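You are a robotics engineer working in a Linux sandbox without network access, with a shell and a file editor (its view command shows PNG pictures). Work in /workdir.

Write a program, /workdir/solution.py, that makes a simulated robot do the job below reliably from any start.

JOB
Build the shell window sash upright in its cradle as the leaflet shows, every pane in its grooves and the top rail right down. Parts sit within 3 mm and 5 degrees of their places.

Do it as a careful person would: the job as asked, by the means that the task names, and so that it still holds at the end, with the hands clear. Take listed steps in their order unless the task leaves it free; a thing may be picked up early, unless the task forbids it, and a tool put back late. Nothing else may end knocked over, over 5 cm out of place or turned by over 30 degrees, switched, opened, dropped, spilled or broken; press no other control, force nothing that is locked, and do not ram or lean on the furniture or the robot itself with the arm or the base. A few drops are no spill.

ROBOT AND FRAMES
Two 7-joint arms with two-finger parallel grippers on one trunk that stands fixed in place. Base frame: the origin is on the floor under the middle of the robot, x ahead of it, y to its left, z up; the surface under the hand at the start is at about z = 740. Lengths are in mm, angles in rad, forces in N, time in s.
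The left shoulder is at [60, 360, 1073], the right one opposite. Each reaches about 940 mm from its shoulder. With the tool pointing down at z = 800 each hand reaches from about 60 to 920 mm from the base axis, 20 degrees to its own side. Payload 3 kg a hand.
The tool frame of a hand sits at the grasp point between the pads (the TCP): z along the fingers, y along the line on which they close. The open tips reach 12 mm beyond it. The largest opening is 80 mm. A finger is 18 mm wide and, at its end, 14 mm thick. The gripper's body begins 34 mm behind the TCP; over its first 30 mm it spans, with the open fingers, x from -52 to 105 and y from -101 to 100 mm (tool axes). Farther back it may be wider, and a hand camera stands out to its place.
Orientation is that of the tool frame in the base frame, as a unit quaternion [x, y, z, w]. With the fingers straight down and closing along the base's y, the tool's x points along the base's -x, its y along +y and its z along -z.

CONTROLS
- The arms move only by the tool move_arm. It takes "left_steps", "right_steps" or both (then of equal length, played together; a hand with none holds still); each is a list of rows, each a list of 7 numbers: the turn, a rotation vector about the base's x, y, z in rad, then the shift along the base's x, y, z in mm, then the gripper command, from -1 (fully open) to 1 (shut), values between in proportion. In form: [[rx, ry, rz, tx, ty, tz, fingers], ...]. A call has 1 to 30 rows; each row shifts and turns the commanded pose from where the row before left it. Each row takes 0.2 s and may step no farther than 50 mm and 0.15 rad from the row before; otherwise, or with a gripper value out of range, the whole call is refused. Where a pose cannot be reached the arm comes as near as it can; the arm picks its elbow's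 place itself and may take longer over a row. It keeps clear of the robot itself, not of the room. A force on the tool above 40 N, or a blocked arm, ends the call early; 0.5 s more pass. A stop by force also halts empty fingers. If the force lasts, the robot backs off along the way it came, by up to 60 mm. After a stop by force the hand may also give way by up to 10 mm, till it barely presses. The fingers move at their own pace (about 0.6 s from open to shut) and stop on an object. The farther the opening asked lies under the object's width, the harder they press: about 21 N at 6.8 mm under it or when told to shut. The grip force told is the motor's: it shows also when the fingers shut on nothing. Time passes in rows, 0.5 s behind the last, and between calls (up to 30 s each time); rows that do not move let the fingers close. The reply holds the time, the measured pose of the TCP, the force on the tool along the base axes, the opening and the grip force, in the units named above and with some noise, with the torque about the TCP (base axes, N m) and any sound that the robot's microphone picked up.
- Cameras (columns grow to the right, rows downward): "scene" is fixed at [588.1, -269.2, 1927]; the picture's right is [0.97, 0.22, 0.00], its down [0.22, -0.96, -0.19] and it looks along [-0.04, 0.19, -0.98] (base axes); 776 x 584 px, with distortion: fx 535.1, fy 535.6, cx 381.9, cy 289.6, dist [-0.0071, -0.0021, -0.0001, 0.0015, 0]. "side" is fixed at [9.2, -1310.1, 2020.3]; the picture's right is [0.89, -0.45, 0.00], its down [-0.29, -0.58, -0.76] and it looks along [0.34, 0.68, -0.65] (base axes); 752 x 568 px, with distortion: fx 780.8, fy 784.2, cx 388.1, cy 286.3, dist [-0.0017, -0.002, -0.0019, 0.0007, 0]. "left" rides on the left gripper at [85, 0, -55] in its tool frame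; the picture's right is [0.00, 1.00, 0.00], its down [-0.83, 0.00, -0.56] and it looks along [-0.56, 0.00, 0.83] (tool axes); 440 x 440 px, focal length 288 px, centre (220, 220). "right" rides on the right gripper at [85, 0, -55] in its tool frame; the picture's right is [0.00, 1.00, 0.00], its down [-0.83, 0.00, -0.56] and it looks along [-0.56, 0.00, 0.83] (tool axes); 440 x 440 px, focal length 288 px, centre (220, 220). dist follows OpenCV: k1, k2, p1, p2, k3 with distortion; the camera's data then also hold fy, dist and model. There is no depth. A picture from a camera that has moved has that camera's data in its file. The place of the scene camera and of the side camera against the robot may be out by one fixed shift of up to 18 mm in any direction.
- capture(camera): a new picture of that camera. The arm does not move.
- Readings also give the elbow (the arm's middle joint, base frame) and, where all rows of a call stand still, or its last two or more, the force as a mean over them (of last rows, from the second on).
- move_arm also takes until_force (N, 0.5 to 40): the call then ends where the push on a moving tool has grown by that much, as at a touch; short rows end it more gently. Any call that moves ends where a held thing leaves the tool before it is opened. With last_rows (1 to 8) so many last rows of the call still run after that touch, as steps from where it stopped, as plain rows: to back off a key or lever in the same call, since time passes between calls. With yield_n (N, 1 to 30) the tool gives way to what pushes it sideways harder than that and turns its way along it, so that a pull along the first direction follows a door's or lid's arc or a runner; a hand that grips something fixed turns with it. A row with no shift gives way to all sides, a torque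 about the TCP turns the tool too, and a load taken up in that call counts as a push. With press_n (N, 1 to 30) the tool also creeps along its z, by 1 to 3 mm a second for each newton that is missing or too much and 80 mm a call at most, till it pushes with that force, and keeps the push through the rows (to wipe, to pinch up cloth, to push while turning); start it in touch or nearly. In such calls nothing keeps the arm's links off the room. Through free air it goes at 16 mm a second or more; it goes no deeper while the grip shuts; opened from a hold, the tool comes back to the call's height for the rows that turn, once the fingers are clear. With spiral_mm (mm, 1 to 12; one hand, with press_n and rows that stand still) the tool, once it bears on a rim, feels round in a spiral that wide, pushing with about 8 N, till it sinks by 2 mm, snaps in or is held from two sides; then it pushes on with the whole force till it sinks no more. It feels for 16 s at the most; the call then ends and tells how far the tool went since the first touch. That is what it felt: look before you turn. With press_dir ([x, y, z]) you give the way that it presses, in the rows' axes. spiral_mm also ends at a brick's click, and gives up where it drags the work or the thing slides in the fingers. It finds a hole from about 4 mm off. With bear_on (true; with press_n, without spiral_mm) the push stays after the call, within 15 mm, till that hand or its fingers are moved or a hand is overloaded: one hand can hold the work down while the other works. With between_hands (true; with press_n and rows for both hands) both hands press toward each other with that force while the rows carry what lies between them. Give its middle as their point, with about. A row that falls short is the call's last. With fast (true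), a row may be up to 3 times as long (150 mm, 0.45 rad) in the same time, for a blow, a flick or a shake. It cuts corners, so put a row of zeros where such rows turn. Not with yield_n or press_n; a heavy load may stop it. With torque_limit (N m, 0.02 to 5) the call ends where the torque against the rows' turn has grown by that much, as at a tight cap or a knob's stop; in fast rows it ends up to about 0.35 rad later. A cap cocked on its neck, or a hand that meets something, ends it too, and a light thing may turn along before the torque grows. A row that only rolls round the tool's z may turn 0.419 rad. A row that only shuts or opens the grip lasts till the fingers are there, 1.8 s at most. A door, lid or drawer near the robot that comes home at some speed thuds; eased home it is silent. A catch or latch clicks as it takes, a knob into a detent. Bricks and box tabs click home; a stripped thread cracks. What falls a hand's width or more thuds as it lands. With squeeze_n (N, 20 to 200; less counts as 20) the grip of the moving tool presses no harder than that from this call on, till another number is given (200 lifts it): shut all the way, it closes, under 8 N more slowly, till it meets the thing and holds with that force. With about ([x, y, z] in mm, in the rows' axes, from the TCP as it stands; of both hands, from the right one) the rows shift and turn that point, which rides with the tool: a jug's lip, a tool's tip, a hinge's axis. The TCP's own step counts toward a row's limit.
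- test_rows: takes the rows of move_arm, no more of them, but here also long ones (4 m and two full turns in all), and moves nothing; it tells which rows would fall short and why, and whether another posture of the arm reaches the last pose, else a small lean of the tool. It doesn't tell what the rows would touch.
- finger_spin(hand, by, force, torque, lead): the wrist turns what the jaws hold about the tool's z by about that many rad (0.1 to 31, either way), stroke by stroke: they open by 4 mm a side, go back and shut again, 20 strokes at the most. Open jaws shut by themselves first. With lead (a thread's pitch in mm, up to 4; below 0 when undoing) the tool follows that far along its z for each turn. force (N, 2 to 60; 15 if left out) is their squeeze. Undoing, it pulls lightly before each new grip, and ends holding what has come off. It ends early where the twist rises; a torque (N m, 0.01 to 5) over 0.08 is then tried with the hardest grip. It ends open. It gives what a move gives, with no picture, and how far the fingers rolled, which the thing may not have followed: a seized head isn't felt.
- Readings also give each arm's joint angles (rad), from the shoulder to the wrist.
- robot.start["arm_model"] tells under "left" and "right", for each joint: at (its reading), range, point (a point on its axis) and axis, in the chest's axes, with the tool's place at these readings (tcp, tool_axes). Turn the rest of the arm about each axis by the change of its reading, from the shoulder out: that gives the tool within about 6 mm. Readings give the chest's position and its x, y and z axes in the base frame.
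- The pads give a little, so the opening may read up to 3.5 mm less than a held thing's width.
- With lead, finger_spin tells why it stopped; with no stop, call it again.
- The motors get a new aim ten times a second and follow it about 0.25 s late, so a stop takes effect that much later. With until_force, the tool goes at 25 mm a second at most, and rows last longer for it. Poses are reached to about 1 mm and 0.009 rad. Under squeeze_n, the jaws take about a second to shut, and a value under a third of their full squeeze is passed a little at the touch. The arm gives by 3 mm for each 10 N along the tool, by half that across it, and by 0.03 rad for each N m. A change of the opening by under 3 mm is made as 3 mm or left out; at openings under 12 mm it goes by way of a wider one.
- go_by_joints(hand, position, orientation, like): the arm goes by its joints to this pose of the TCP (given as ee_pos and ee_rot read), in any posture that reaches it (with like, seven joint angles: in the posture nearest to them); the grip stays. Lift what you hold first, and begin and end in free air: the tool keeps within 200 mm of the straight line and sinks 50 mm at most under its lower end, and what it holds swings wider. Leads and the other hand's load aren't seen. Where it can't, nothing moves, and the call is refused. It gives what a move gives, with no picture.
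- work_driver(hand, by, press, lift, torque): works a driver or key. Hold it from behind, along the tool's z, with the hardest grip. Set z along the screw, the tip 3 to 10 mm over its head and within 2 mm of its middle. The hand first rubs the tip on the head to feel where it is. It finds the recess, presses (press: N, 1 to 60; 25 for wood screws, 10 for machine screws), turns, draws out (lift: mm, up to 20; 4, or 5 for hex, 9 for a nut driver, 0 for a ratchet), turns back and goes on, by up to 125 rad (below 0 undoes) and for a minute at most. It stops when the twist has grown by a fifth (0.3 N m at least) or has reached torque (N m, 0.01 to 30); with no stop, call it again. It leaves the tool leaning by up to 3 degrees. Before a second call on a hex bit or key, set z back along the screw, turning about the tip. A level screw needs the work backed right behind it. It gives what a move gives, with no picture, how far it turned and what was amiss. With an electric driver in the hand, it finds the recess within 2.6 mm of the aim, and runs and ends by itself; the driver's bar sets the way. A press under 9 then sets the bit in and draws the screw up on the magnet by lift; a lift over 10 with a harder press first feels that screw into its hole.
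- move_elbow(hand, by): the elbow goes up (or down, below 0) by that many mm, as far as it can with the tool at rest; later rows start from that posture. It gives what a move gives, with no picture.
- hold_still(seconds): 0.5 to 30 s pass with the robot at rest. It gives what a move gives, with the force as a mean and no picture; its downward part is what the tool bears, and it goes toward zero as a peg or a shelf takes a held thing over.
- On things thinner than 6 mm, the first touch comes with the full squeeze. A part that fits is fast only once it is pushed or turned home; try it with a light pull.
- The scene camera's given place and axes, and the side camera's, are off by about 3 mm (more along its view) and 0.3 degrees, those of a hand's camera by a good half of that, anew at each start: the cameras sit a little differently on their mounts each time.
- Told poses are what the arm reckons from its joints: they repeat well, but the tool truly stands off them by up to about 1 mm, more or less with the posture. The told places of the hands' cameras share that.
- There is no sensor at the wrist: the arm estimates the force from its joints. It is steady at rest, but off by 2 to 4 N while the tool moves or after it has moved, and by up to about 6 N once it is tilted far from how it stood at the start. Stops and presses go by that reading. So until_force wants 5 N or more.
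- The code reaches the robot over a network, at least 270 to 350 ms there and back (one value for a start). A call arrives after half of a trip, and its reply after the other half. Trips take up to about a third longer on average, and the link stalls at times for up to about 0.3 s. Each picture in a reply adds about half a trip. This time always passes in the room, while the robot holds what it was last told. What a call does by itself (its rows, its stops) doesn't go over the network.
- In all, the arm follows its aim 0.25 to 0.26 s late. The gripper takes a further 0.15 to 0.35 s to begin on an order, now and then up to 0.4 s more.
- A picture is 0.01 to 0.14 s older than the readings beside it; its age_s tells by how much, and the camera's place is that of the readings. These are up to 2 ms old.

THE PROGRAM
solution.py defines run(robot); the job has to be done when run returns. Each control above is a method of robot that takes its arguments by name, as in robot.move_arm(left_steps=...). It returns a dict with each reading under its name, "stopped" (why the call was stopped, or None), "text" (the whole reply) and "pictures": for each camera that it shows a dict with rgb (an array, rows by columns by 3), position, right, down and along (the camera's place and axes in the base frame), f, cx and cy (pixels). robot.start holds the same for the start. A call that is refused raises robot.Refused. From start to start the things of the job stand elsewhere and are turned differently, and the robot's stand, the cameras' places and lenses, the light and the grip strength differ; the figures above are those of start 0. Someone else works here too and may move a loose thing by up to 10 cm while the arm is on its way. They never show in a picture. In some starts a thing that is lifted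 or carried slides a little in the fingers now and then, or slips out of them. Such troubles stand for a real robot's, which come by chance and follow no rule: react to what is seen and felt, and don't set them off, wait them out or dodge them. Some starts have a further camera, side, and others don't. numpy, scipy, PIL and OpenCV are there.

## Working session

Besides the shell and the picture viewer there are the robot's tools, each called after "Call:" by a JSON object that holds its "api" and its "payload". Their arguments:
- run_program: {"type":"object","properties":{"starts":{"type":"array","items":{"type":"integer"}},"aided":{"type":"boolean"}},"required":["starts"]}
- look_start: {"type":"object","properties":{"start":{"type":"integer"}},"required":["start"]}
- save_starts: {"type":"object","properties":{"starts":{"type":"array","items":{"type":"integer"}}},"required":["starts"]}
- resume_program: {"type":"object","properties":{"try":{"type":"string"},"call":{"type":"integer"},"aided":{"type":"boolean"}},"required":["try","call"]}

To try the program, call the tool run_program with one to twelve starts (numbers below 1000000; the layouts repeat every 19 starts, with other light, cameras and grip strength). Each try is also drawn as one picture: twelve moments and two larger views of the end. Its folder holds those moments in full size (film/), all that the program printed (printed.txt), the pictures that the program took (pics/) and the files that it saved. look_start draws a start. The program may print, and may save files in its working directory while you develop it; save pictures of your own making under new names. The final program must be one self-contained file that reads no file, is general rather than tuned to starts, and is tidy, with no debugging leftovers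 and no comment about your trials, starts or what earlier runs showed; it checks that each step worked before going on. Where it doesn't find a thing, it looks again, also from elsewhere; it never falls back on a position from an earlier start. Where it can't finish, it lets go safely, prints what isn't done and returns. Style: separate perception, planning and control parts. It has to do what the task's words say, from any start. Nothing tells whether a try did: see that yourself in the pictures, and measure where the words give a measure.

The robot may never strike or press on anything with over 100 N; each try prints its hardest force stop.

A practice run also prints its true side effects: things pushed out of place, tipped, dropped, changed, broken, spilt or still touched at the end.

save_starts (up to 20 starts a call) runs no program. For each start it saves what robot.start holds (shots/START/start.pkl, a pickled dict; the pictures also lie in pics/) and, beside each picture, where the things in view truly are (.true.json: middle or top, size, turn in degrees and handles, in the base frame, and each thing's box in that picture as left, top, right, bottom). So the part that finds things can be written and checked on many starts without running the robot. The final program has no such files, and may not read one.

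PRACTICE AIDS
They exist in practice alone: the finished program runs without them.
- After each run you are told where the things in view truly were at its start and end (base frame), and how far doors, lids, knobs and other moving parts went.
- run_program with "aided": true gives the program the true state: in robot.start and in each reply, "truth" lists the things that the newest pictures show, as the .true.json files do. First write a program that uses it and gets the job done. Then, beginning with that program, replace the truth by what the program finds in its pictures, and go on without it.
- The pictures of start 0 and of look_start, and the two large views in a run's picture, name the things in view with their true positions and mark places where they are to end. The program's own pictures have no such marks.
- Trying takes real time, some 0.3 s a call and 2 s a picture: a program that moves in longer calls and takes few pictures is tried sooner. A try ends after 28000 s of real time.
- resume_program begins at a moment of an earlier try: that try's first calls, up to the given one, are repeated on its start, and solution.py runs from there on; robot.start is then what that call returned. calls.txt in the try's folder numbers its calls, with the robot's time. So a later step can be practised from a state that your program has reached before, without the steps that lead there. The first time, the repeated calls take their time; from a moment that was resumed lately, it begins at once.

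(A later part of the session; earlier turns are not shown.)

```bash
cd /workdir; cat src/30_arm.py; sed -n 1,200p src/31_plan.py
```

```text
# =============================================================================
# Planning: the arms and the room they have
# =============================================================================

SIDES = ("left", "right")
OUTWARD = {"left": 1, "right": -1}


def other_side(side):
    return "left" if side == "right" else "right"


def tool_pose(position, yaw=0.0, tilt=0.0):
    """The tool pointing down, then tilted so that its camera rises, then turned about the vertical."""
    return shift(*position) @ turn(z=yaw) @ turn(y=tilt) @ DOWN


def yaw_of(tool):
    return np.arctan2(-tool[1, 0] - tool[0, 1], tool[1, 1] - tool[0, 0])


class Arm:
    """The kinematics of one arm."""

    MARGIN = 0.1
    BALLS = np.array([70.0] * 4 + [66.0] * 2 + [64.0] * 3 + [50.0] * 2 + [57.0] * 3)

    def __init__(self, start, side):
        model = start["arm_model"][side]
        chest = np.array(start["chest position"])
        self.at = np.array(model["at"])
        self.low, self.high = np.array(model["range"]).T
        self.low[3] = 0.5
        self.axes = np.array(model["axis"]) / norm(model["axis"], axis=1, keepdims=True)
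        self.points = np.array(model["point"]) + chest
        self.home = shift(*(chest + model["tcp"]))
        self.home[:3, :3] = Rotation.from_matrix(np.array(model["tool_axes"]).T).as_matrix()
        self.twists = np.zeros((7, 4, 4))
        self.twists[:, :3, :3] = np.cross(np.eye(3), self.axes[:, None])
        self.twists[:, :3, 3] = np.cross(self.points, self.axes)
        self.squares = self.twists @ self.twists
        self.outward = OUTWARD[side]
        self.rest = tool_pose((300, 560 * self.outward, 1080))
        self.hub = 480.0, 100.0 * self.outward

    def forward(self, joints):
        """The tool's pose, and each joint's axis and place."""
        angles = (joints - self.at)[:, None, None]
        frames = np.eye(4) + np.sin(angles) * self.twists + (1 - np.cos(angles)) * self.squares
        for k in range(1, 7):
            frames[k] = frames[k - 1] @ frames[k]
        axes = np.einsum("kij,kj->ki", frames[:, :3, :3], self.axes)
        points = np.einsum("kij,kj->ki", frames[:, :3, :3], self.points) + frames[:, :3, 3]
        return frames[6] @ self.home, axes, points

    def settle(self, joints, target, free, rounds):
        """Turns the free joints as little as may be till the tool is at the target; None if it can't."""
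        joints = joints.copy()
        for _ in range(rounds):
            tool, axes, points = self.forward(joints)
            error = np.r_[(target[:3, 3] - tool[:3, 3]) / 1000, rotvec(target[:3, :3] @ tool[:3, :3].T)]
            if norm(error) < 1e-3:
                return joints
            arms = (tool[:3, 3] - points) / 1000
            sweeps = axes[:, [1, 2, 0]] * arms[:, [2, 0, 1]] - axes[:, [2, 0, 1]] * arms[:, [1, 2, 0]]
            slopes = np.hstack([sweeps, axes])[free]
            step = slopes @ np.linalg.solve(slopes.T @ slopes + 1e-5 * np.eye(6), error)
            joints[free] += step * min(1.0, 0.5 / np.abs(step).max())
        return None

    def slack(self, joints):
        """How far the joints are from their nearest stop."""
        return -1.0 if joints is None else np.min(np.minimum(joints - self.low, self.high - joints) - self.MARGIN)

    def posture(self, target):
        """The joints, elbow up, that put the tool at the target; None if it is out of reach."""
        reach = target[:3, 3] - 207 * target[:3, 2] - self.points[0]
        if norm(reach) > 810:
            return None
        bearing = np.arctan2(reach[1], reach[0])
        guess = np.array([bearing * self.axes[0, 2], 0.2, 0.0, 2.0, 0.0, 0.9, wrap(bearing - yaw_of(target))])
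        joints = self.settle(guess, target, [0, 1, 3, 4, 5, 6], 16)
        if joints is not None:
            middle = (self.low[6] + self.high[6]) / 2
            joints[6] = middle + wrap(joints[6] - middle)
        return joints if self.slack(joints) > 0 and joints[5] > -0.1 else None

    def track(self, joints, poses):
        """The joints that the arm takes along the poses; None if it would run into a stop."""
        least, track = min(self.slack(joints) - 0.02, 0.0), []
        for pose in poses:
            previous, joints = joints, self.settle(joints, pose, slice(None), 5)
            if self.slack(joints) < least or np.abs(joints - previous).max() > 0.45:
                return None
            track.append(joints)
        return track

    def passage(self, joints, start, *stops):
        """The joints after going through free air to the first stop and straight on to the others, or None."""
        up, near = moved_to(start, z=max(start[2, 3], stops[0][2, 3] + 40)), raised(stops[0], 15)
        middles = [up, near], [up, *self.at_hub(up, raised(near, 25)), near]
        for middle, long_way in itertools.product(middles, (False, True)):
            legs = chain([start, *middle, *stops])
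            track = self.track(joints, [pose for a, b in legs for pose in line(a, b, long_way=long_way)])
            if track:
                return track[-1]
        return None

    def at_hub(self, *poses):
        """The poses moved to where the arm turns its tool most freely."""
        return [moved_to(pose, *self.hub) for pose in poses]

    def balls(self, joints):
        """The middles of the balls that hold the arm from its shoulder to its wrist."""
        _, axes, points = self.forward(joints)
        forearm = [(-365, 0), (-295, 0), (-220, 0), (-150, 50), (-75, 80), (0, 88), (0, 40), (0, -10)]
        return np.vstack([np.linspace(points[0], points[2], 4), points[3] + np.outer((-55, 55), axes[3]),
                          points[4] - self.outward * np.array(forearm) @ axes[4:6]])


class Room:
    """What a hand has to keep clear of: things, the wall, the table as far as its left end, and the other arm."""

    FAR = 40.0

    def __init__(self, things, wall, end, other_hand=None, other_balls=None):
        self.clouds = [apply(thing.pose, thing.shape.skin) for thing in things]
        if other_hand is not None:
            self.clouds.append(apply(other_hand, hand_shape(80).skin))
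        self.lows = np.array([cloud.min(0) for cloud in self.clouds])
        self.highs = np.array([cloud.max(0) for cloud in self.clouds])
        self.wall, self.end, self.other_balls = wall, end, other_balls

    def tall(self):
        points = np.vstack(self.clouds)
        return cKDTree(np.vstack([points[points[:, 2] > TABLE + 40], (0, 0, 0)]))

    def gap(self, shape, pose, table=True):
        """The room left round a shape.  The table counts as a little lower than it is."""
        outline = apply(pose, shape.corners)
        low, high = outline.min(0), outline.max(0)
        gap = min(self.FAR, self.wall - high[0], max(low[2] - TABLE + 5, low[1] - self.end) if table else self.FAR)
        near = np.flatnonzero(((self.lows < high + gap) & (self.highs > low - gap)).all(1))
        back = inverse(pose)
        if len(near):
            points = np.vstack([self.clouds[k] for k in near])
            points = points[((points > low - gap) & (points < high + gap)).all(1)]
            gap = shape.distance(apply(back, points)).min(initial=gap)
        if self.other_balls is not None:
            gap = min(gap, (shape.distance(apply(back, self.other_balls)) - Arm.BALLS).min())
        return gap

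    def arm_gap(self, balls):
        gaps = np.minimum(self.tall.query(balls, distance_upper_bound=130)[0], self.wall - balls[:, 0])
        gaps = np.minimum(gaps, np.maximum(balls[:, 2] - TABLE - 40, balls[:, 1] - self.end))
        if self.other_balls is not None:
            gaps = np.minimum(gaps, (norm(balls[:, None] - self.other_balls, axis=2) - Arm.BALLS).min(1))
        return (gaps - Arm.BALLS).min()


def line(start, end, step=40.0, swing=0.13, long_way=False):
    """Poses from the start (left out) to the end; the turn about the vertical may go the long way round."""
    yaw = wrap(yaw_of(end) - yaw_of(start))
    yaw -= 2 * np.pi * np.sign(yaw) * (long_way and abs(yaw) > 0.3)
    lean = rotvec(inverse(start) @ turn(z=-yaw) @ end)
    count = int(max(norm(end[:3, 3] - start[:3, 3]) / step, (abs(yaw) + norm(lean)) / swing)) + 1
    poses = []
    for share in np.arange(1, count + 1) / count:
        poses.append(turn(z=share * yaw) @ start @ turn(*(share * lean)))
        poses[-1][:3, 3] = start[:3, 3] + share * (end[:3, 3] - start[:3, 3])
    return poses


def routes(arm, start, end, lane):
    """Chains of poses from the start to the end: over the top, along the lane in front of the sash, by the hub,
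    and last by way of any point in the air."""
    chains = []
    for rise in (0, 40, 90, 150, 220, 300):
        height = max(start[2, 3], end[2, 3]) + rise
        up, down = moved_to(start, z=height), moved_to(end, z=height)
        near = raised(end, 10)
        chains += [[up, down], [up, moved_to(up, x=lane), moved_to(down, x=lane), down],
                   [up, moved_to(down, x=lane), down], [up, moved_to(up, x=lane), down],
                   [up, moved_to(down, x=lane), moved_to(near, x=lane), near],
                   [up, moved_to(up, x=lane), moved_to(down, x=lane), moved_to(near, x=lane), near],
                   [raised(start, rise), raised(end, rise)], [up, *arm.at_hub(up, down), down],
                   [up, *arm.at_hub(up, down), near], [up, *arm.at_hub(up, raised(end, rise)), near], [up, near]]
    chains.sort(key=lambda middle: sum(norm((b - a)[:3, 3]) + 20 for a, b in chain([start, *middle, end])))
    for point in np.random.default_rng(0).uniform((330, -150, 980), (650, 450, 1250), (15, 3)) * (1, arm.outward, 1):
        chains += [[raised(start, rise), moved_to(like, *point), raised(end, rise)]
                   for like in (start, end) for rise in (0, 60)]
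    return [[start, *middle, end] for middle in chains]


def find_route(arm, joints, start, stops, room, bodies, lane):
    """Poses that take the tool to the first stop, with the arm and the bodies, (shape, pose in the tool), clear
    of the room, and in a posture in which the arm can go straight on to the other stops."""
    def gap(pose):
        return min(room.gap(shape, pose @ place) for shape, place in bodies)

    end, onward = stops[0], [pose for a, b in chain(stops) for pose in line(a, b)]
    tight, arm_gap = [min(gap(pose) - 1.5, 4.0) for pose in (start, end)], room.arm_gap(arm.balls(joints))
    if tight[1] < -1.5:
        return None
    for wide, long_way in itertools.product((18.0, 9.0), (False, True)):
        for points in routes(arm, start, end, lane):
            poses, needs = [], []
            for a, b in chain(points):
                if norm(a - b) > 0.01:
                    leg = line(a, b, long_way=long_way)
                    straight = norm((a - b)[:3, :3]) < 0.01
                    leaving = straight and norm((b - start)[:2, 3]) < 1
                    arriving = straight and norm((a - end)[1:3, 3]) < 11 or straight and norm((a - end)[:2, 3]) < 1
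                    poses += leg + leg[-1:]
                    needs += [tight[0] if leaving else tight[1] if arriving else wide] * (len(leg) + 1)
            if all(gap(pose) >= need for pose, need in zip(poses, needs)):
                track = arm.track(joints, poses + onward)
                least = (min(wide / 2, arm_gap - 2 + 3 * max(0, k - 5)) for k in itertools.count())
                if track is not None and all(room.arm_gap(arm.balls(posture)) > next(least) for posture in track):
                    return poses
    return None


# =============================================================================
# Planning: the job, and ways to take a part and to put it somewhere
# =============================================================================

LOOK_RISE = 75.0
OVERHANG = 25.0
LEVEL_REACH = 400.0  # the x at which the left hand best lies level at the table's end
FLIPS = [np.diag([x, y, x * y, 1.0]) for x in SIGNS for y in SIGNS]


class Place:
    """A part's place in the cradle's frame, the level at which it enters, and how far it may slide down unheld."""

    def __init__(self, name, kind, pose, mouth, slide):
        self.name, self.kind, self.pose, self.slide = name, kind, pose, slide
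        outline = apply(pose, SHAPES[kind].corners)
        self.entry = mouth - outline[:, 2].min()
        self.rise = self.entry + 14.0 + 0.05 * np.ptp(outline[:, 0])
        self.play = {"pane": 5.0, "bar": 2.5}.get(kind, 1.8)
        self.flips = [flip for flip in FLIPS if kind != "stile" or flip[2, 2] > 0]

    def path(self, lift, attempt):
        """The part's poses on its way in, in the cradle's frame; each attempt aims a little differently."""
        along, across = ((0, 0), (0, 0), (1.2, 0), (-1.2, 0), (0, 1.5), (0, -1.5), (2.4, 0), (-2.4, 0))[attempt % 8]
        stations = [(0, self.rise - 4, 0), (0, lift or -1.5, 0)]
        if self.kind == "bar":
            # A bar has no lead-in: one end dips past its shoulder and nudges that upright, then the other follows.
            side, level = SIGNS[(attempt + 1) % 2], SHOULDER + SHAPES["bar"].high[2]
            dipped, nudged = (-0.7 * side, level - 1.5, 8 * side), (1.7 * side, level - 1.5, 8 * side)
            stations = [(dipped[0], self.rise - 4, 8 * side), dipped, dipped, nudged, nudged,
                        (nudged[0], level - 8, 3 * side), (0, max(level - 12, lift), 0), (0, lift, 0)]
        centre = self.pose[:3, 3] + (along, across, 0)
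        return [moved_to(turn(y=deg(dip)) @ self.pose, *(centre + (x, 0, z))) for x, z, dip in stations]


def leaflet_steps():
    cheeks, rail_top = 35.0, 43.0
    middle = rail_top + SHOULDER
    tips = middle + UPRIGHT_HALF
    openings = list(enumerate((114.0, 38.0, -38.0, -114.0), 1))

    def standing(x):
        """An upright's pose, with a groove toward the middle."""
        return shift(x, 0, middle) @ turn(y=-np.pi / 2 if x > 0 else np.pi / 2)

    return [
        [Place("bottom rail", "rail", shift(z=rail_top - RAIL_HALF[2]), cheeks, 4.0)],
        [Place(f"stile {k}", "stile", standing(x), rail_top, 12.0) for k, x in ((1, 157.0), (2, -157.0))],
        [Place(f"mullion {k}", "mullion", standing(x), rail_top, 14.0) for k, x in ((1, 76.0), (2, 0.0), (3, -76.0))],
        [Place(f"lower pane {k}", "pane", shift(x, 0, middle - 36.7), tips, 80.0) for k, x in openings],
        [Place(f"short bar {k}", "bar", shift(x, 0, middle), tips, 61.0) for k, x in openings],
        [Place(f"upper pane {k}", "pane", shift(x, 0, middle + 36.7), tips, 24.0) for k, x in openings],
        [Place("top rail", "rail", shift(z=middle + SHOULDER + RAIL_HALF[2]), tips, 12.0)],
    ]


class World:
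    """The fixtures, the loose parts, the parts built in by their places, and the table's left end once it is known."""

    def __init__(self, fixtures, loose=(), built=(), end=np.inf):
        self.fixtures, self.loose, self.built, self.end = fixtures, list(loose), dict(built), end
        self.cradle, self.rack = fixtures["cradle"], fixtures["rack"]
        self.wall = fixtures["leaflet"].centre[0] + 205
        self.lane = self.cradle.centre[0] - 150

    def things(self, but=()):
        return [thing for thing in [*self.fixtures.values(), *self.loose, *self.built.values()] if thing not in but]

    def goal(self, place):
        return self.cradle.pose @ place.pose

    def on_bench(self, part):
        """Whether a part lies well within the part of the table that is this job's."""
        low = apply(part.pose, part.shape.corners).min(0) - self.cradle.centre
        return low[0] > -280 and low[1] > -560

    @property
    def panes(self):
        """The panes in the rack."""
        return [part for part in self.loose if part.racked]

    @property
    def slots(self):
        """The places in the rack that hold a pane."""
        return [inverse(self.rack.pose) @ pane.pose for pane in self.panes]

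    def move_rack(self, pose):
        step = spot_of(pose) @ inverse(self.rack.pose)
        for thing in [self.rack] + self.panes:
            thing.pose = step @ thing.pose

    def later(self, places, loose):
        """The world once these places are filled as well, with these parts still loose."""
        more = {place: Thing(place.kind, self.goal(place)) for place in places}
        return World(self.fixtures, loose, {**self.built, **more}, self.end)

    def changed(self, part, *others):
        """The world without this loose part, and with the others."""
        rest = [thing for thing in self.loose if thing is not part]
        return World(self.fixtures, rest + list(others), self.built, self.end)

    def room(self, but=()):
        return Room(self.things(but), self.wall, self.end)


def cheapest_first(options):
    return sorted(options, key=lambda option: option[0])


def grips(part, aside):
    """(cost, tool pose) of the grips on a part: those for building it in, or any for setting it aside."""
    tilts = [(abs(tilt) / 5, tilt) for tilt in (0, 10, -10, 20, -20, 30, -30, 40, -40)]
    if part.kind == "pane":
        # Where it lies flat, the lower finger is to lift it a little as it closes.
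        edge = raised(part.pose, 1.5 * abs(part.pose[2, 1])) @ shift(z=PANE_HALF - 6)
        return [(cost, edge @ tool_pose((0, 0, 0), end, deg(tilt))) for cost, tilt in tilts[:7] for end in (0, np.pi)]
    floor, found = part.floor, []
    top = apply(inverse(floor) @ part.pose, part.shape.corners)[:, 2].max()
    if part.kind == "rail":
        options = [(cost + abs(x) / 8 + extra, x, top - depth, tilt, 0) for cost, tilt in tilts[:7]
                   for x in (0, 20, -20, 38, -38) for extra, depth in ((0, 11), (4, -3))]
    elif part.kind == "bar" and aside:
        options = [(cost + 4 * across, 0, 0, tilt, across) for cost, tilt in tilts for across in (0, 1)]
    elif part.kind == "bar":
        options = [(0, 0, 0, 0, 0)]
    elif aside:
        options = [(cost + abs(x) / 20, x, top - 10, tilt, 0) for cost, tilt in tilts for x in (0, 30, -30, 55, -55)]
    else:
        options = [(abs(tilt - 45) / 3 + abs(x - 59) / 4, x, 0, tilt, 0)
                   for tilt in (33, 39, 45, 48) for x in (55, 59, 63)]
    for (cost, x, height, tilt, across), end in itertools.product(options, (0, np.pi)):
        tool = turn(z=end + across * np.pi / 2) @ tool_pose((x, 0, 0), 0, deg(tilt))
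        tool = raised(tool, max(height, 2.2 - apply(tool, hand_shape(40).corners)[:, 2].min()))
        if apply(tool, fingers_shape(40).corners)[:, 2].min() < top - 8:
            found.append((cost, floor @ tool))
    return found


def touches(point):
    """(cost, tool pose) of the ways to set the shut fingertips down on a point."""
    tilts = [0] + [sign * tilt for tilt in (15, 25, 35, 45, 62) for sign in SIGNS]
    for tilt, roll, yaw in itertools.product(tilts, (0, 12, -12, 22, -22), range(0, 360, 15)):
        tool = tool_pose((0, 0, 0), deg(yaw), deg(tilt)) @ turn(x=deg(roll))
        tips = apply(tool, fingers_shape(0).corners)
        lowest = tips[tips[:, 2] < tips[:, 2].min() + 0.5].mean(0)
        yield (abs(tilt) + 1.5 * abs(roll)) / 10, shift(*(point - lowest)) @ tool


class Course:
    """The effort of dragging a pane from any spot on the table to a goal, round the things in the way."""

    CELL = 10.0

    def __init__(self, world, pane, goal):
        self.low = world.cradle.centre[:2] - (350, 540)
        xs, ys = np.arange(self.low[0], world.wall - 60, self.CELL), np.arange(self.low[1], world.end - 60, self.CELL)
        self.spots = np.stack(np.meshgrid(xs, ys, indexing="ij"), -1)
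        points = np.vstack([apply(thing.pose, thing.shape.skin) for thing in world.things([pane])])
        low, tall = (cKDTree(points[points[:, 2] > level, :2]).query(self.spots)[0]
                     for level in (pane.floor[2, 3] + 6, TABLE + 60))
        behind, beside = np.moveaxis(self.spots - world.cradle.centre[:2], 2, 0)
        out_of_reach = (behind > 0) & (np.abs(beside) < 15)
        self.effort = 1.0 + 2 * (tall < 110) + 5 * (low < 56) + 20 * (low < 38) + 100 * ((low < 20) | out_of_reach)
        self.rest = np.full(self.effort.shape, 1e6)
        self.rest[self.cells(goal)] = 0.0
        for kernel in [cv2.getStructuringElement(form, (3, 3)) for form in (cv2.MORPH_CROSS, cv2.MORPH_RECT)] * 200:
            self.rest = np.minimum(self.rest, cv2.erode(self.rest, kernel) + self.effort)

    def cells(self, spots):
        cells = np.rint((spots - self.low) / self.CELL).astype(int)
        return tuple(np.clip(cells, 0, np.subtract(self.effort.shape, 1)).T)

    def stages(self, start, goal):
        """Spots to which a straight drag leads on: first where that is about the easiest way, the goal foremost."""
        here, spots = self.rest[self.cells(start)], self.spots[::3, ::3].reshape(-1, 2)
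        spots = spots[(norm(spots - start, axis=1) < 400) & (self.rest[self.cells(spots)] < here - 3)]
        stages = []
        for spot in [goal] * int(norm(goal - start) < 220) + list(spots):
            path = np.linspace(start, spot, int(np.abs(spot - start).max() / self.CELL) + 1)[1:]
            efforts, rest = self.effort[self.cells(path)], self.rest[self.cells(spot)]
            detour = (efforts.sum() - 6) / (here - rest + 1e-6)
            if detour < 1.2 or detour < 3 and efforts.max() <= max(self.effort[self.cells(start)], 15):
                stages.append((detour >= 1.2, rest, len(stages), spot))
        return [stage[-1] for stage in sorted(stages)]


def slid(part, move, share=1.0):
    """The step that makes a share of a move over the table: x, y, and a spin about the part's middle."""
    x, y, spin = share * np.array(move)
    return shift(x, y) @ shift(*part.centre) @ turn(z=spin) @ shift(*-part.centre)


class Way:
    """How a hand takes a part, and where it lets go of it."""

    def __init__(self, part, side, take, drags=False):
        self.part, self.side, self.take, self.drags = part, side, take, drags
        self.sidelong = part.fallen and not drags
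```

```bash
cd /workdir; sed -n 201,500p src/31_plan.py; cat src/40_hand.py
```

```text
        self.in_hand = inverse(take) @ part.pose
        self.width = np.ptp(apply(self.in_hand, part.shape.corners)[:, 1])
        self.opening = self.place = self.goal = self.hover = self.put = None
        self.cost = self.lift = 0.0

    def before(self, by):
        """The tool's pose as it comes to the part: from above, or along the face of a fallen pane."""
        return self.take @ shift(z=-by) if self.sidelong else raised(self.take, by)


class Planner:
    """Chooses hands, grips and free spots."""

    def __init__(self, arms):
        self.arms = arms
        self.failed = []

    def doubt(self, way):
        """The cost of a way for being like those that went wrong."""
        misses = [difference(way.take, other.take) for other in self.failed if other.side == way.side]
        return 5.0 * sum(norm(miss[:3]) < 15 and norm(miss[3:]) < 0.15 for miss in misses)

    def strain(self, side, poses, room):
        """The cost of bringing an arm to these poses: infinite where it can't get there."""
        arm, cost = self.arms[side], 0.0
        for pose in poses:
            joints = arm.posture(pose)
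            if joints is None or room.arm_gap(arm.balls(joints)) < 12:
                return np.inf
            cost = max(cost, 12 * (0.3 - arm.slack(joints)) + max(0.0, 1.2 - joints[3]))
        return cost

    @staticmethod
    def crowding(gap):
        return np.inf if gap < 3 else 1.5 * max(0.0, 7 - gap)

    def taking(self, way, room):
        """The cost of taking the part this way; sets the opening."""
        cost = self.strain(way.side, [way.take, way.before(LOOK_RISE)], room)
        if cost == np.inf:
            return cost
        options = []
        for extra, spare in ((0, 26), (2, 14)):
            opening = round(min(way.width + spare, 80))
            gap = min(room.gap(hand_shape(opening), way.before(by)) for by in (0, 15, 35, 55, LOOK_RISE))
            options.append((extra + self.crowding(gap), opening))
        extra, way.opening = min(options)
        return cost + extra

    @staticmethod
    def least_lift(way, tool, slide, room):
        """How far above this tool pose the hand has to let go, to stay clear; None if that is more than the slide."""
        hand = hand_shape(round(min(way.width + 12, 80)))
        lifts = np.arange(max(0.0, slide - 34), slide + 1, 2)
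        return next((by for by in lifts if room.gap(hand, raised(tool, by)) >= 3), None)

    def putting(self, way, goals, rise, slide, room):
        """The cost of bringing the part to the best of the goals; sets where the hand lets go."""
        best, hand = np.inf, hand_shape(round(min(way.width + 12, 80)))
        for goal in goals:
            tool = goal @ inverse(way.in_hand)
            if tool[2, 2] > -0.5 or self.arms[way.side].posture(raised(tool, rise)) is None:
                continue
            lift = self.least_lift(way, tool, slide, room)
            if lift is None:
                continue
            put = raised(tool, lift)
            cost = self.strain(way.side, [put, raised(tool, rise), raised(put, 70)], room) + lift / 4
            cost += self.crowding(min(room.gap(hand, raised(put, by)) for by in (8 if lift else 0, 15, 30, 50)))
            cost += 0.5 * abs(wrap(yaw_of(put) - yaw_of(way.take)))
            if cost < best:
                best, way.goal, way.hover, way.put, way.lift = cost, goal, raised(tool, rise), put, lift
        return best

    def laying(self, way, pose, room):
        """The cost of laying the part down at the pose, either way round.  A bar that was on its side can't be
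        turned all the way; it is set on its edge, and sinks flat."""
        if way.part.kind == "bar" and way.part.on_its_side:
            goals = [way.part.shape.laid(spot_of(pose), sign * deg(28)) @ flip for sign in SIGNS for flip in FLIPS]
            return self.putting(way, goals, 45.0, 8.0, room)
        return self.putting(way, [pose, spot_of(pose) @ HALF_TURN @ inverse(spot_of(pose)) @ pose], 45.0, 0.0, room)

    def passable(self, way):
        """Whether the joints let the arm go from its rest to the part, and on with it."""
        arm = self.arms[way.side]
        joints = arm.passage(arm.posture(arm.rest), arm.rest, way.before(LOOK_RISE), way.take)
        return joints is not None and (way.put is None or arm.passage(joints, way.take, way.hover, way.put) is not None)

    def best_way(self, world, parts, aside, putting):
        """The cheapest way to take one of the parts and put it as putting(way, room) says; None if there is none."""
        room, best = world.room(), None
        rooms = {part: world.room([part]) for part in parts}
        options = [(cost, part, take) for part in parts for cost, take in grips(part, aside)]
        for (cost, part, take), side in itertools.product(cheapest_first(options), SIDES):
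            if best and cost >= best.cost - best.lift / 4 - 1.5:
                break
            way = Way(part, side, take)
            way.cost = cost + self.doubt(way) + self.taking(way, room)
            if way.cost < (best.cost if best else np.inf):
                way.cost += putting(way, rooms[part])
                best = way if way.cost < (best.cost if best else np.inf) and self.passable(way) else best
        return best

    def into(self, world, parts, place):
        """A way to build one of the parts in at the place."""
        goals = [world.goal(place) @ flip for flip in place.flips]
        way = self.best_way(world, parts, False,
                            lambda one, room: self.putting(one, goals, place.rise, place.slide - 2, room))
        if way:
            way.place = place
        return way

    def off_table(self, world, part):
        """A way to take the part at all."""
        return self.best_way(world, [part], True, lambda way, room: 0.0)

    @staticmethod
    def free_spots(world, part):
        """Poses on the bare table, in front of the sash and to its right, at which the part could lie."""
        x, y = world.cradle.centre[:2]
        wishes = {"rail": (x - 175, y), "bar": (x - 140, y), "pane": (x - 175, y + 200)}
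        wish = wishes.get(part.kind, (min(x - 70, 530), y - 350))
        resting = part.shape.laid(np.eye(4), 0 if part.kind in ("bar", "pane") else roll_of(part.flat))
        room, spots = world.room([part]), []
        for dx, dy, angle in itertools.product(range(-245, 150, 35), range(-490, 300, 35), (90, 0, 45, 135)):
            pose = shift(x + dx, y + dy, TABLE) @ turn(z=deg(angle)) @ resting
            if world.on_bench(Thing(part.kind, pose)):
                spots.append((norm(pose[:2, 3] - wish) + 25 * (angle != 90) + 60 * ((dx + dy) % 2), len(spots), pose))
        return (pose for _, _, pose in sorted(spots) if room.gap(part.shape, pose, table=False) > 32)

    def aside(self, world, part, suits):
        """A way to lay the part on a free spot that suits(part as it would lie there)."""
        if self.off_table(world, part) is None:
            return None
        for pose in itertools.islice(self.free_spots(world, part), 240):
            if suits(Thing(part.kind, pose)):
                way = self.best_way(world, [part], True, lambda one, room: self.laying(one, pose, room))
                if way:
                    return way
        return None

    def footholds(self, points, room):
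        """(side, tool pose) of ways, each unlike the others, to set the shut fingertips on one of the (cost, point)."""
        options, found = [(cost + extra, tool) for extra, point in points for cost, tool in touches(point)], []
        for (_, tool), side in itertools.product(cheapest_first(options), SIDES):
            if (all(one != side or norm(other[:3, :3] - tool[:3, :3]) > 0.55 for one, other in found)
                    and all(room.gap(hand_shape(0), raised(tool, by)) >= 5 for by in (0, 30, LOOK_RISE))
                    and self.strain(side, [raised(tool, -4), raised(tool, LOOK_RISE)], room) < 3.5):
                found.append((side, tool))
        return found

    def dragging(self, world, part, points, moves):
        """A way to slide the part by the first of the moves that fingertips on one of the points can make."""
        room = world.room([part])
        footholds = self.footholds(points, room)
        for move in moves if footholds else ():
            steps = [slid(part, move, share) for share in np.linspace(1, 0, int(norm(move) / 12) + 4)[:-1]]
            for side, tool in footholds:
                poses = [raised(steps[0] @ tool, LOOK_RISE)] + [step @ tool for step in steps]
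                clear = all(room.gap(hand_shape(0), pose) >= 4.5 for pose in poses)
                if clear and self.strain(side, poses[:1] + poses[1::3], room) < 4:
                    way = Way(part, side, tool, drags=True)
                    way.opening, way.goal, way.hover, way.put = 30, steps[0] @ part.flat, *poses[:2]
                    if self.passable(way) and not self.doubt(way):
                        return way
        return None

    def into_reach(self, world, part):
        """A way to drag a wooden part to where it can be taken."""
        room, half = world.room([part]), part.shape.high[0]
        least = min(room.gap(part.shape, part.pose, table=False) - 1, 6.0)

        def suits(move):
            poses = [slid(part, move, share) @ part.pose for share in np.linspace(0, 1, 12)[1:]]
            moved = Thing(part.kind, poses[-1])
            clear = world.on_bench(moved) and all(room.gap(part.shape, pose, table=False) > least for pose in poses)
            after = clear and self.off_table(world.changed(part, moved), moved)
            return after and after.cost < 9

        offsets = (0, -0.3 * half, 0.3 * half, -0.6 * half, 0.6 * half) if half > 50 else (0, -14, 14)
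        points = [(3 * abs(x) / half, 2 * part.centre - apply(part.floor, (-x, 0, 0))) for x in offsets]
        moves = [(length * np.cos(angle), length * np.sin(angle), 0)
                 for length in (40, 70, 100, 135) for angle in deg([180, 200, 160, 225, 135, 250, 110, 270, 90])]
        return self.dragging(world, part, points, filter(suits, moves))

    def to_the_end(self, world, pane):
        """A way to drag a fallen pane toward the table's end, and at last square and part way over it."""
        start, goal = pane.centre[:2], np.array([LEVEL_REACH, world.end + OVERHANG - PANE_HALF])
        spin = -wrap(4 * heading(pane.pose)) / 4
        moves = ((*(spot - start), spin * (spot is goal)) for spot in Course(world, pane, goal).stages(start, goal)
                 if pane.lies_flat or norm(spot - start) < 130)
        points = [(abs(x) / 6, apply(pane.pose, (x, 0, -10)) + (0, 0, 1)) for x in (0, -21, 21)]
        return self.dragging(world, pane, points, moves)

    def handy(self, world, part, place):
        """A way to lay the part where it can be taken easily for the place."""
        def suits(moved):
            way = self.into(world.changed(part, moved), [moved], place)
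            return way is not None and self.taking(way, world.changed(part, moved).room()) < 2.5
        return self.aside(world, part, suits)

    def freeing(self, world, part):
        """A move toward getting at a part that can't be taken: it is dragged out, or a neighbour makes way."""
        way = self.into_reach(world, part)
        others = [other for other in world.loose if other is not part and other.kind != "pane"]
        for other in sorted(others, key=lambda one: norm(one.centre - part.centre))[:4]:
            without = world.changed(other)
            if way is None and (self.off_table(without, part) or self.into_reach(without, part)):
                way = self.aside(world, other, lambda moved: norm(moved.centre - part.centre) > 220)
        return way

    def next_way(self, world, places):
        """The next move of a step: a part into a place, else to where it is handy, else one that frees a part."""
        parts = sorted((part for part in world.loose if part.kind == places[0].kind), key=lambda part: part.centre[0])
        ways = itertools.chain(
            (self.into(world, parts, place) for place in places),
            (self.to_the_end(world, part) for part in parts if part.fallen and world.end < np.inf),
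            (self.handy(world, part, places[0]) for part in parts if part.kind != "pane"),
            (self.freeing(world, part) for part in parts if part.kind != "pane" and not self.off_table(world, part)))
        return next(filter(None, ways), None)

    def clearing(self, world, steps):
        """A move, if one is needed, that gets a part away from where the sash would shut it in."""
        for index, places in reversed(list(enumerate(steps))):
            kinds = {step[0].kind for step in steps[index:]}
            standing = [place for step in steps[:index] for place in step] + places[:-1]
            for part in world.loose:
                if part.kind == places[0].kind != "pane":
                    others = [thing for thing in world.loose if thing.kind in kinds - {part.kind}]
                    later = self.off_table(world.later(standing, others + [part]), part)
                    if later is None or later.cost > 9:
                        def suits(moved):
                            way = self.off_table(world.later(standing, others + [moved]), moved)
                            return way is not None and way.cost < 1.5
                        way = self.aside(world, part, suits)
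                        if way is None and later is None and not self.off_table(world, part):
                            way = self.freeing(world, part)
                        if way:
                            return way
        return None

    def pressing(self, world, part, point, depth):
        """A side and a tool pose with which the shut fingertips can push a point of a built part down, or None."""
        room = world.room([part])
        for (_, tool), side in itertools.product(cheapest_first(touches(point)), SIDES[::1 if point[1] > 0 else -1]):
            poses = [raised(tool, by) for by in np.arange(-depth, 90, 10)]
            if all(room.gap(hand_shape(0), pose) >= 4 for pose in poses) and self.strain(side, poses[::3], room) < 2:
                return side, tool
        return None


def viewpoint(target, distance, yaw, slope):
    """The tool pose whose camera looks at the target, along the yaw and by the slope off the vertical."""
    camera = tool_pose((0, 0, 0), yaw, np.arctan2(0.5607, 0.828) - slope) @ CAMERA_IN_TOOL
    camera[:3, 3] = target - distance * camera[:3, 2]
    return camera @ inverse(CAMERA_IN_TOOL)


# =============================================================================
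# Control: the hands
# =============================================================================

class Setback(Exception):
    """A move or a check did not work out."""


class Slip(Setback):
    """A part left the hand."""


class Hand:
    """Moves one hand, and knows what it holds."""

    def __init__(self, robot, side, readings):
        self.robot, self.side, self.readings = robot, side, readings
        self.arm = Arm(robot.start, side)
        self.mount = camera_mount(robot.start["pictures"][side], self.width)
        self.aim, self.opening = self.pose, 80.0
        self.part = self.in_hand = None

    @property
    def pose(self):
        pose = shift(*self.readings[self.side + "_ee_pos"])
        pose[:3, :3] = Rotation.from_quat(self.readings[self.side + "_ee_rot"]).as_matrix()
        return pose

    @property
    def joints(self):
        return np.array(self.readings[self.side + "_joint angles"])

    @property
    def width(self):
        return self.readings[self.side + "_grip_width"]

    @property
    def parked(self):
        return norm((self.pose - self.arm.rest)[:3, 3]) < 10

    @property
    def drift(self):
        """How far the arm has strayed from its elbow-up posture."""
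        joints = self.arm.posture(self.pose)
        return 0.0 if joints is None else np.abs(joints - self.joints).max()

    def bodies(self):
        """The hand and its load as (shape, pose in the tool frame)."""
        hand = [(hand_shape(round(max(self.width, self.opening))), np.eye(4))]
        return hand + ([(self.part.shape, self.in_hand)] if self.part else [])

    def look(self):
        picture = self.robot.capture(camera=self.side)["pictures"][self.side]
        return View(picture, self.mount, self.width)

    def row_to(self, pose):
        """The row that brings the aim to the pose, in the figures that the robot takes."""
        spin, step = rotvec(pose @ inverse(self.aim)).round(4), (pose - self.aim)[:3, 3].round(1)
        self.aim = moved_to(turn(*spin) @ self.aim, *(self.aim[:3, 3] + step))
        return spin.tolist() + step.tolist() + [1 - self.opening / 40]

    def follow(self, poses, **options):
        """Runs through the poses.  Returns why it ended early, or None."""
        for first in range(0, len(poses), 30):
            rows = [self.row_to(pose) for pose in poses[first:first + 30]]
            try:
                reply = self.robot.move_arm(**{self.side + "_steps": rows}, **options)
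            except self.robot.Refused as refusal:
                self.aim = self.pose
                raise Setback(f"a move was refused: {refusal}") from None
            self.readings.update(reply)
            trouble = reply["stopped"] or ("out of reach" if "out of reach" in reply["text"] else None)
            trust = 1.0 if trouble else 0.0 if options else 0.25
            self.aim = self.aim @ twist(trust * difference(self.aim, self.pose))
            if self.part and self.width < (0.3 if self.part.kind == "pane" else 8.0):
                kind, self.part = self.part.kind, None
                raise Slip(f"the {kind} slipped out of the {self.side} hand")
            if trouble:
                return trouble
        return None

    def move(self, poses):
        trouble = self.follow(poses)
        if trouble:
            raise Setback(f"the {self.side} arm was stopped: {trouble}")

    def go(self, pose, step=20.0):
        self.move(line(self.aim, pose, step))

    def feel(self, poses, force):
        """Goes slowly through the poses, but stops at a touch.  Returns how far short of the last it is."""
        self.follow([pose for a, b in chain([self.aim] + poses) for pose in line(a, b, 5.0, 0.03)], until_force=force)
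        return norm((self.pose - poses[-1])[:3, 3])

    def touch(self, pose, force):
        """Feels its way to a pose.  The force is an estimate, so a touch counts when felt twice in one place."""
        short = np.inf
        for _ in range(6):
            before, short = short, self.feel([pose], force)
            if min(short, before - short) < 2:
                break
        return short

    def wipe(self, pose, force):
        """Goes level to over or under the pose, bearing down on what the fingertips rest on."""
        self.follow(line(self.aim, moved_to(pose, z=self.aim[2, 3]), 8.0), press_n=force, press_dir=[0, 0, -1])
        self.aim = self.pose

    def set_fingers(self, opening):
        self.opening = opening
        self.follow([self.aim])

    def straighten(self):
        """Brings the elbow back up."""
        pose = self.pose
        try:
            self.readings.update(self.robot.go_by_joints(
                hand=self.side, position=pose[:3, 3].tolist(), like=self.arm.posture(pose).tolist(),
                orientation=Rotation.from_matrix(pose[:3, :3]).as_quat().tolist()))
        except self.robot.Refused:
            self.readings.update(self.robot.move_elbow(hand=self.side, by=300))
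        self.aim = self.pose


class Hands:
    """Takes the two hands about, clear of the things and of each other."""

    def __init__(self, robot):
        readings = dict(robot.start)
        self.both = {side: Hand(robot, side, readings) for side in SIDES}
        self.world = None

    def __getitem__(self, side):
        return self.both[side]

    def __iter__(self):
        return iter(self.both.values())

    def other(self, hand):
        return self.both[other_side(hand.side)]

    def room(self, hand, things=True):
        other, world = self.other(hand), self.world
        bounds = (world.wall, world.end) if world else (1000.0, np.inf)
        return Room(world.things() if world and things else [], *bounds, other.pose, other.arm.balls(other.joints))

    def route(self, hand, *stops):
        lane = self.world.lane if self.world else 450.0
        return find_route(hand.arm, hand.joints, hand.aim, stops, self.room(hand), hand.bodies(), lane)

    def travel(self, hand, *stops):
        """Goes to the first stop, fit to go on to the others.  The other hand makes way where it is near or
        no route is clear; failing that, this one starts from its rest."""
        room = self.room(hand, things=False)
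        postures = [joints for joints in map(hand.arm.posture, stops) if joints is not None]
        gaps = [room.gap(hand_shape(80), pose, table=False) for pose in stops]
        if min(gaps + [room.arm_gap(hand.arm.balls(joints)) - 20 for joints in postures]) < 30:
            self.park(self.other(hand))
        poses = self.route(hand, *stops)
        for one in (self.other(hand), hand, self.other(hand)):
            if poses is None and self.park(one):
                poses = self.route(hand, *stops)
        if poses is None:
            raise Setback(f"no clear route for the {hand.side} hand")
        hand.move(poses)

    def park(self, hand):
        """Brings a hand to its rest, elbow up.  Tells whether there was a route."""
        poses = [] if hand.parked else self.route(hand, hand.arm.rest)
        if poses is None:
            return False
        hand.move(poses)
        if hand.drift > 0.25:
            hand.straighten()
        return True

    def look(self, hand):
        view, other = hand.look(), self.other(hand)
        view.screens.append((hand_shape(round(other.width)), other.pose))
        return view

    def look_at(self, hand, target, stances):
        """A picture of the target from the first (distance, yaw, slope) that the hand can get to, or None."""
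        room, tries = self.room(hand), 0
        hand.opening = 80.0
        for distance, yaw, slope in stances:
            pose = viewpoint(np.array(target, float), distance, deg(yaw), deg(slope))
            joints = hand.arm.posture(pose)
            within_reach = hand.arm.slack(joints) > 0.1
            if within_reach and min(room.gap(hand_shape(80), pose), room.arm_gap(hand.arm.balls(joints))) > 30:
                poses, tries = self.route(hand, pose), tries + 1
                if poses:
                    hand.move(poses)
                    return self.look(hand)
                if tries == 3:
                    self.park(hand)
                if tries == 8:
                    break
        return None
```

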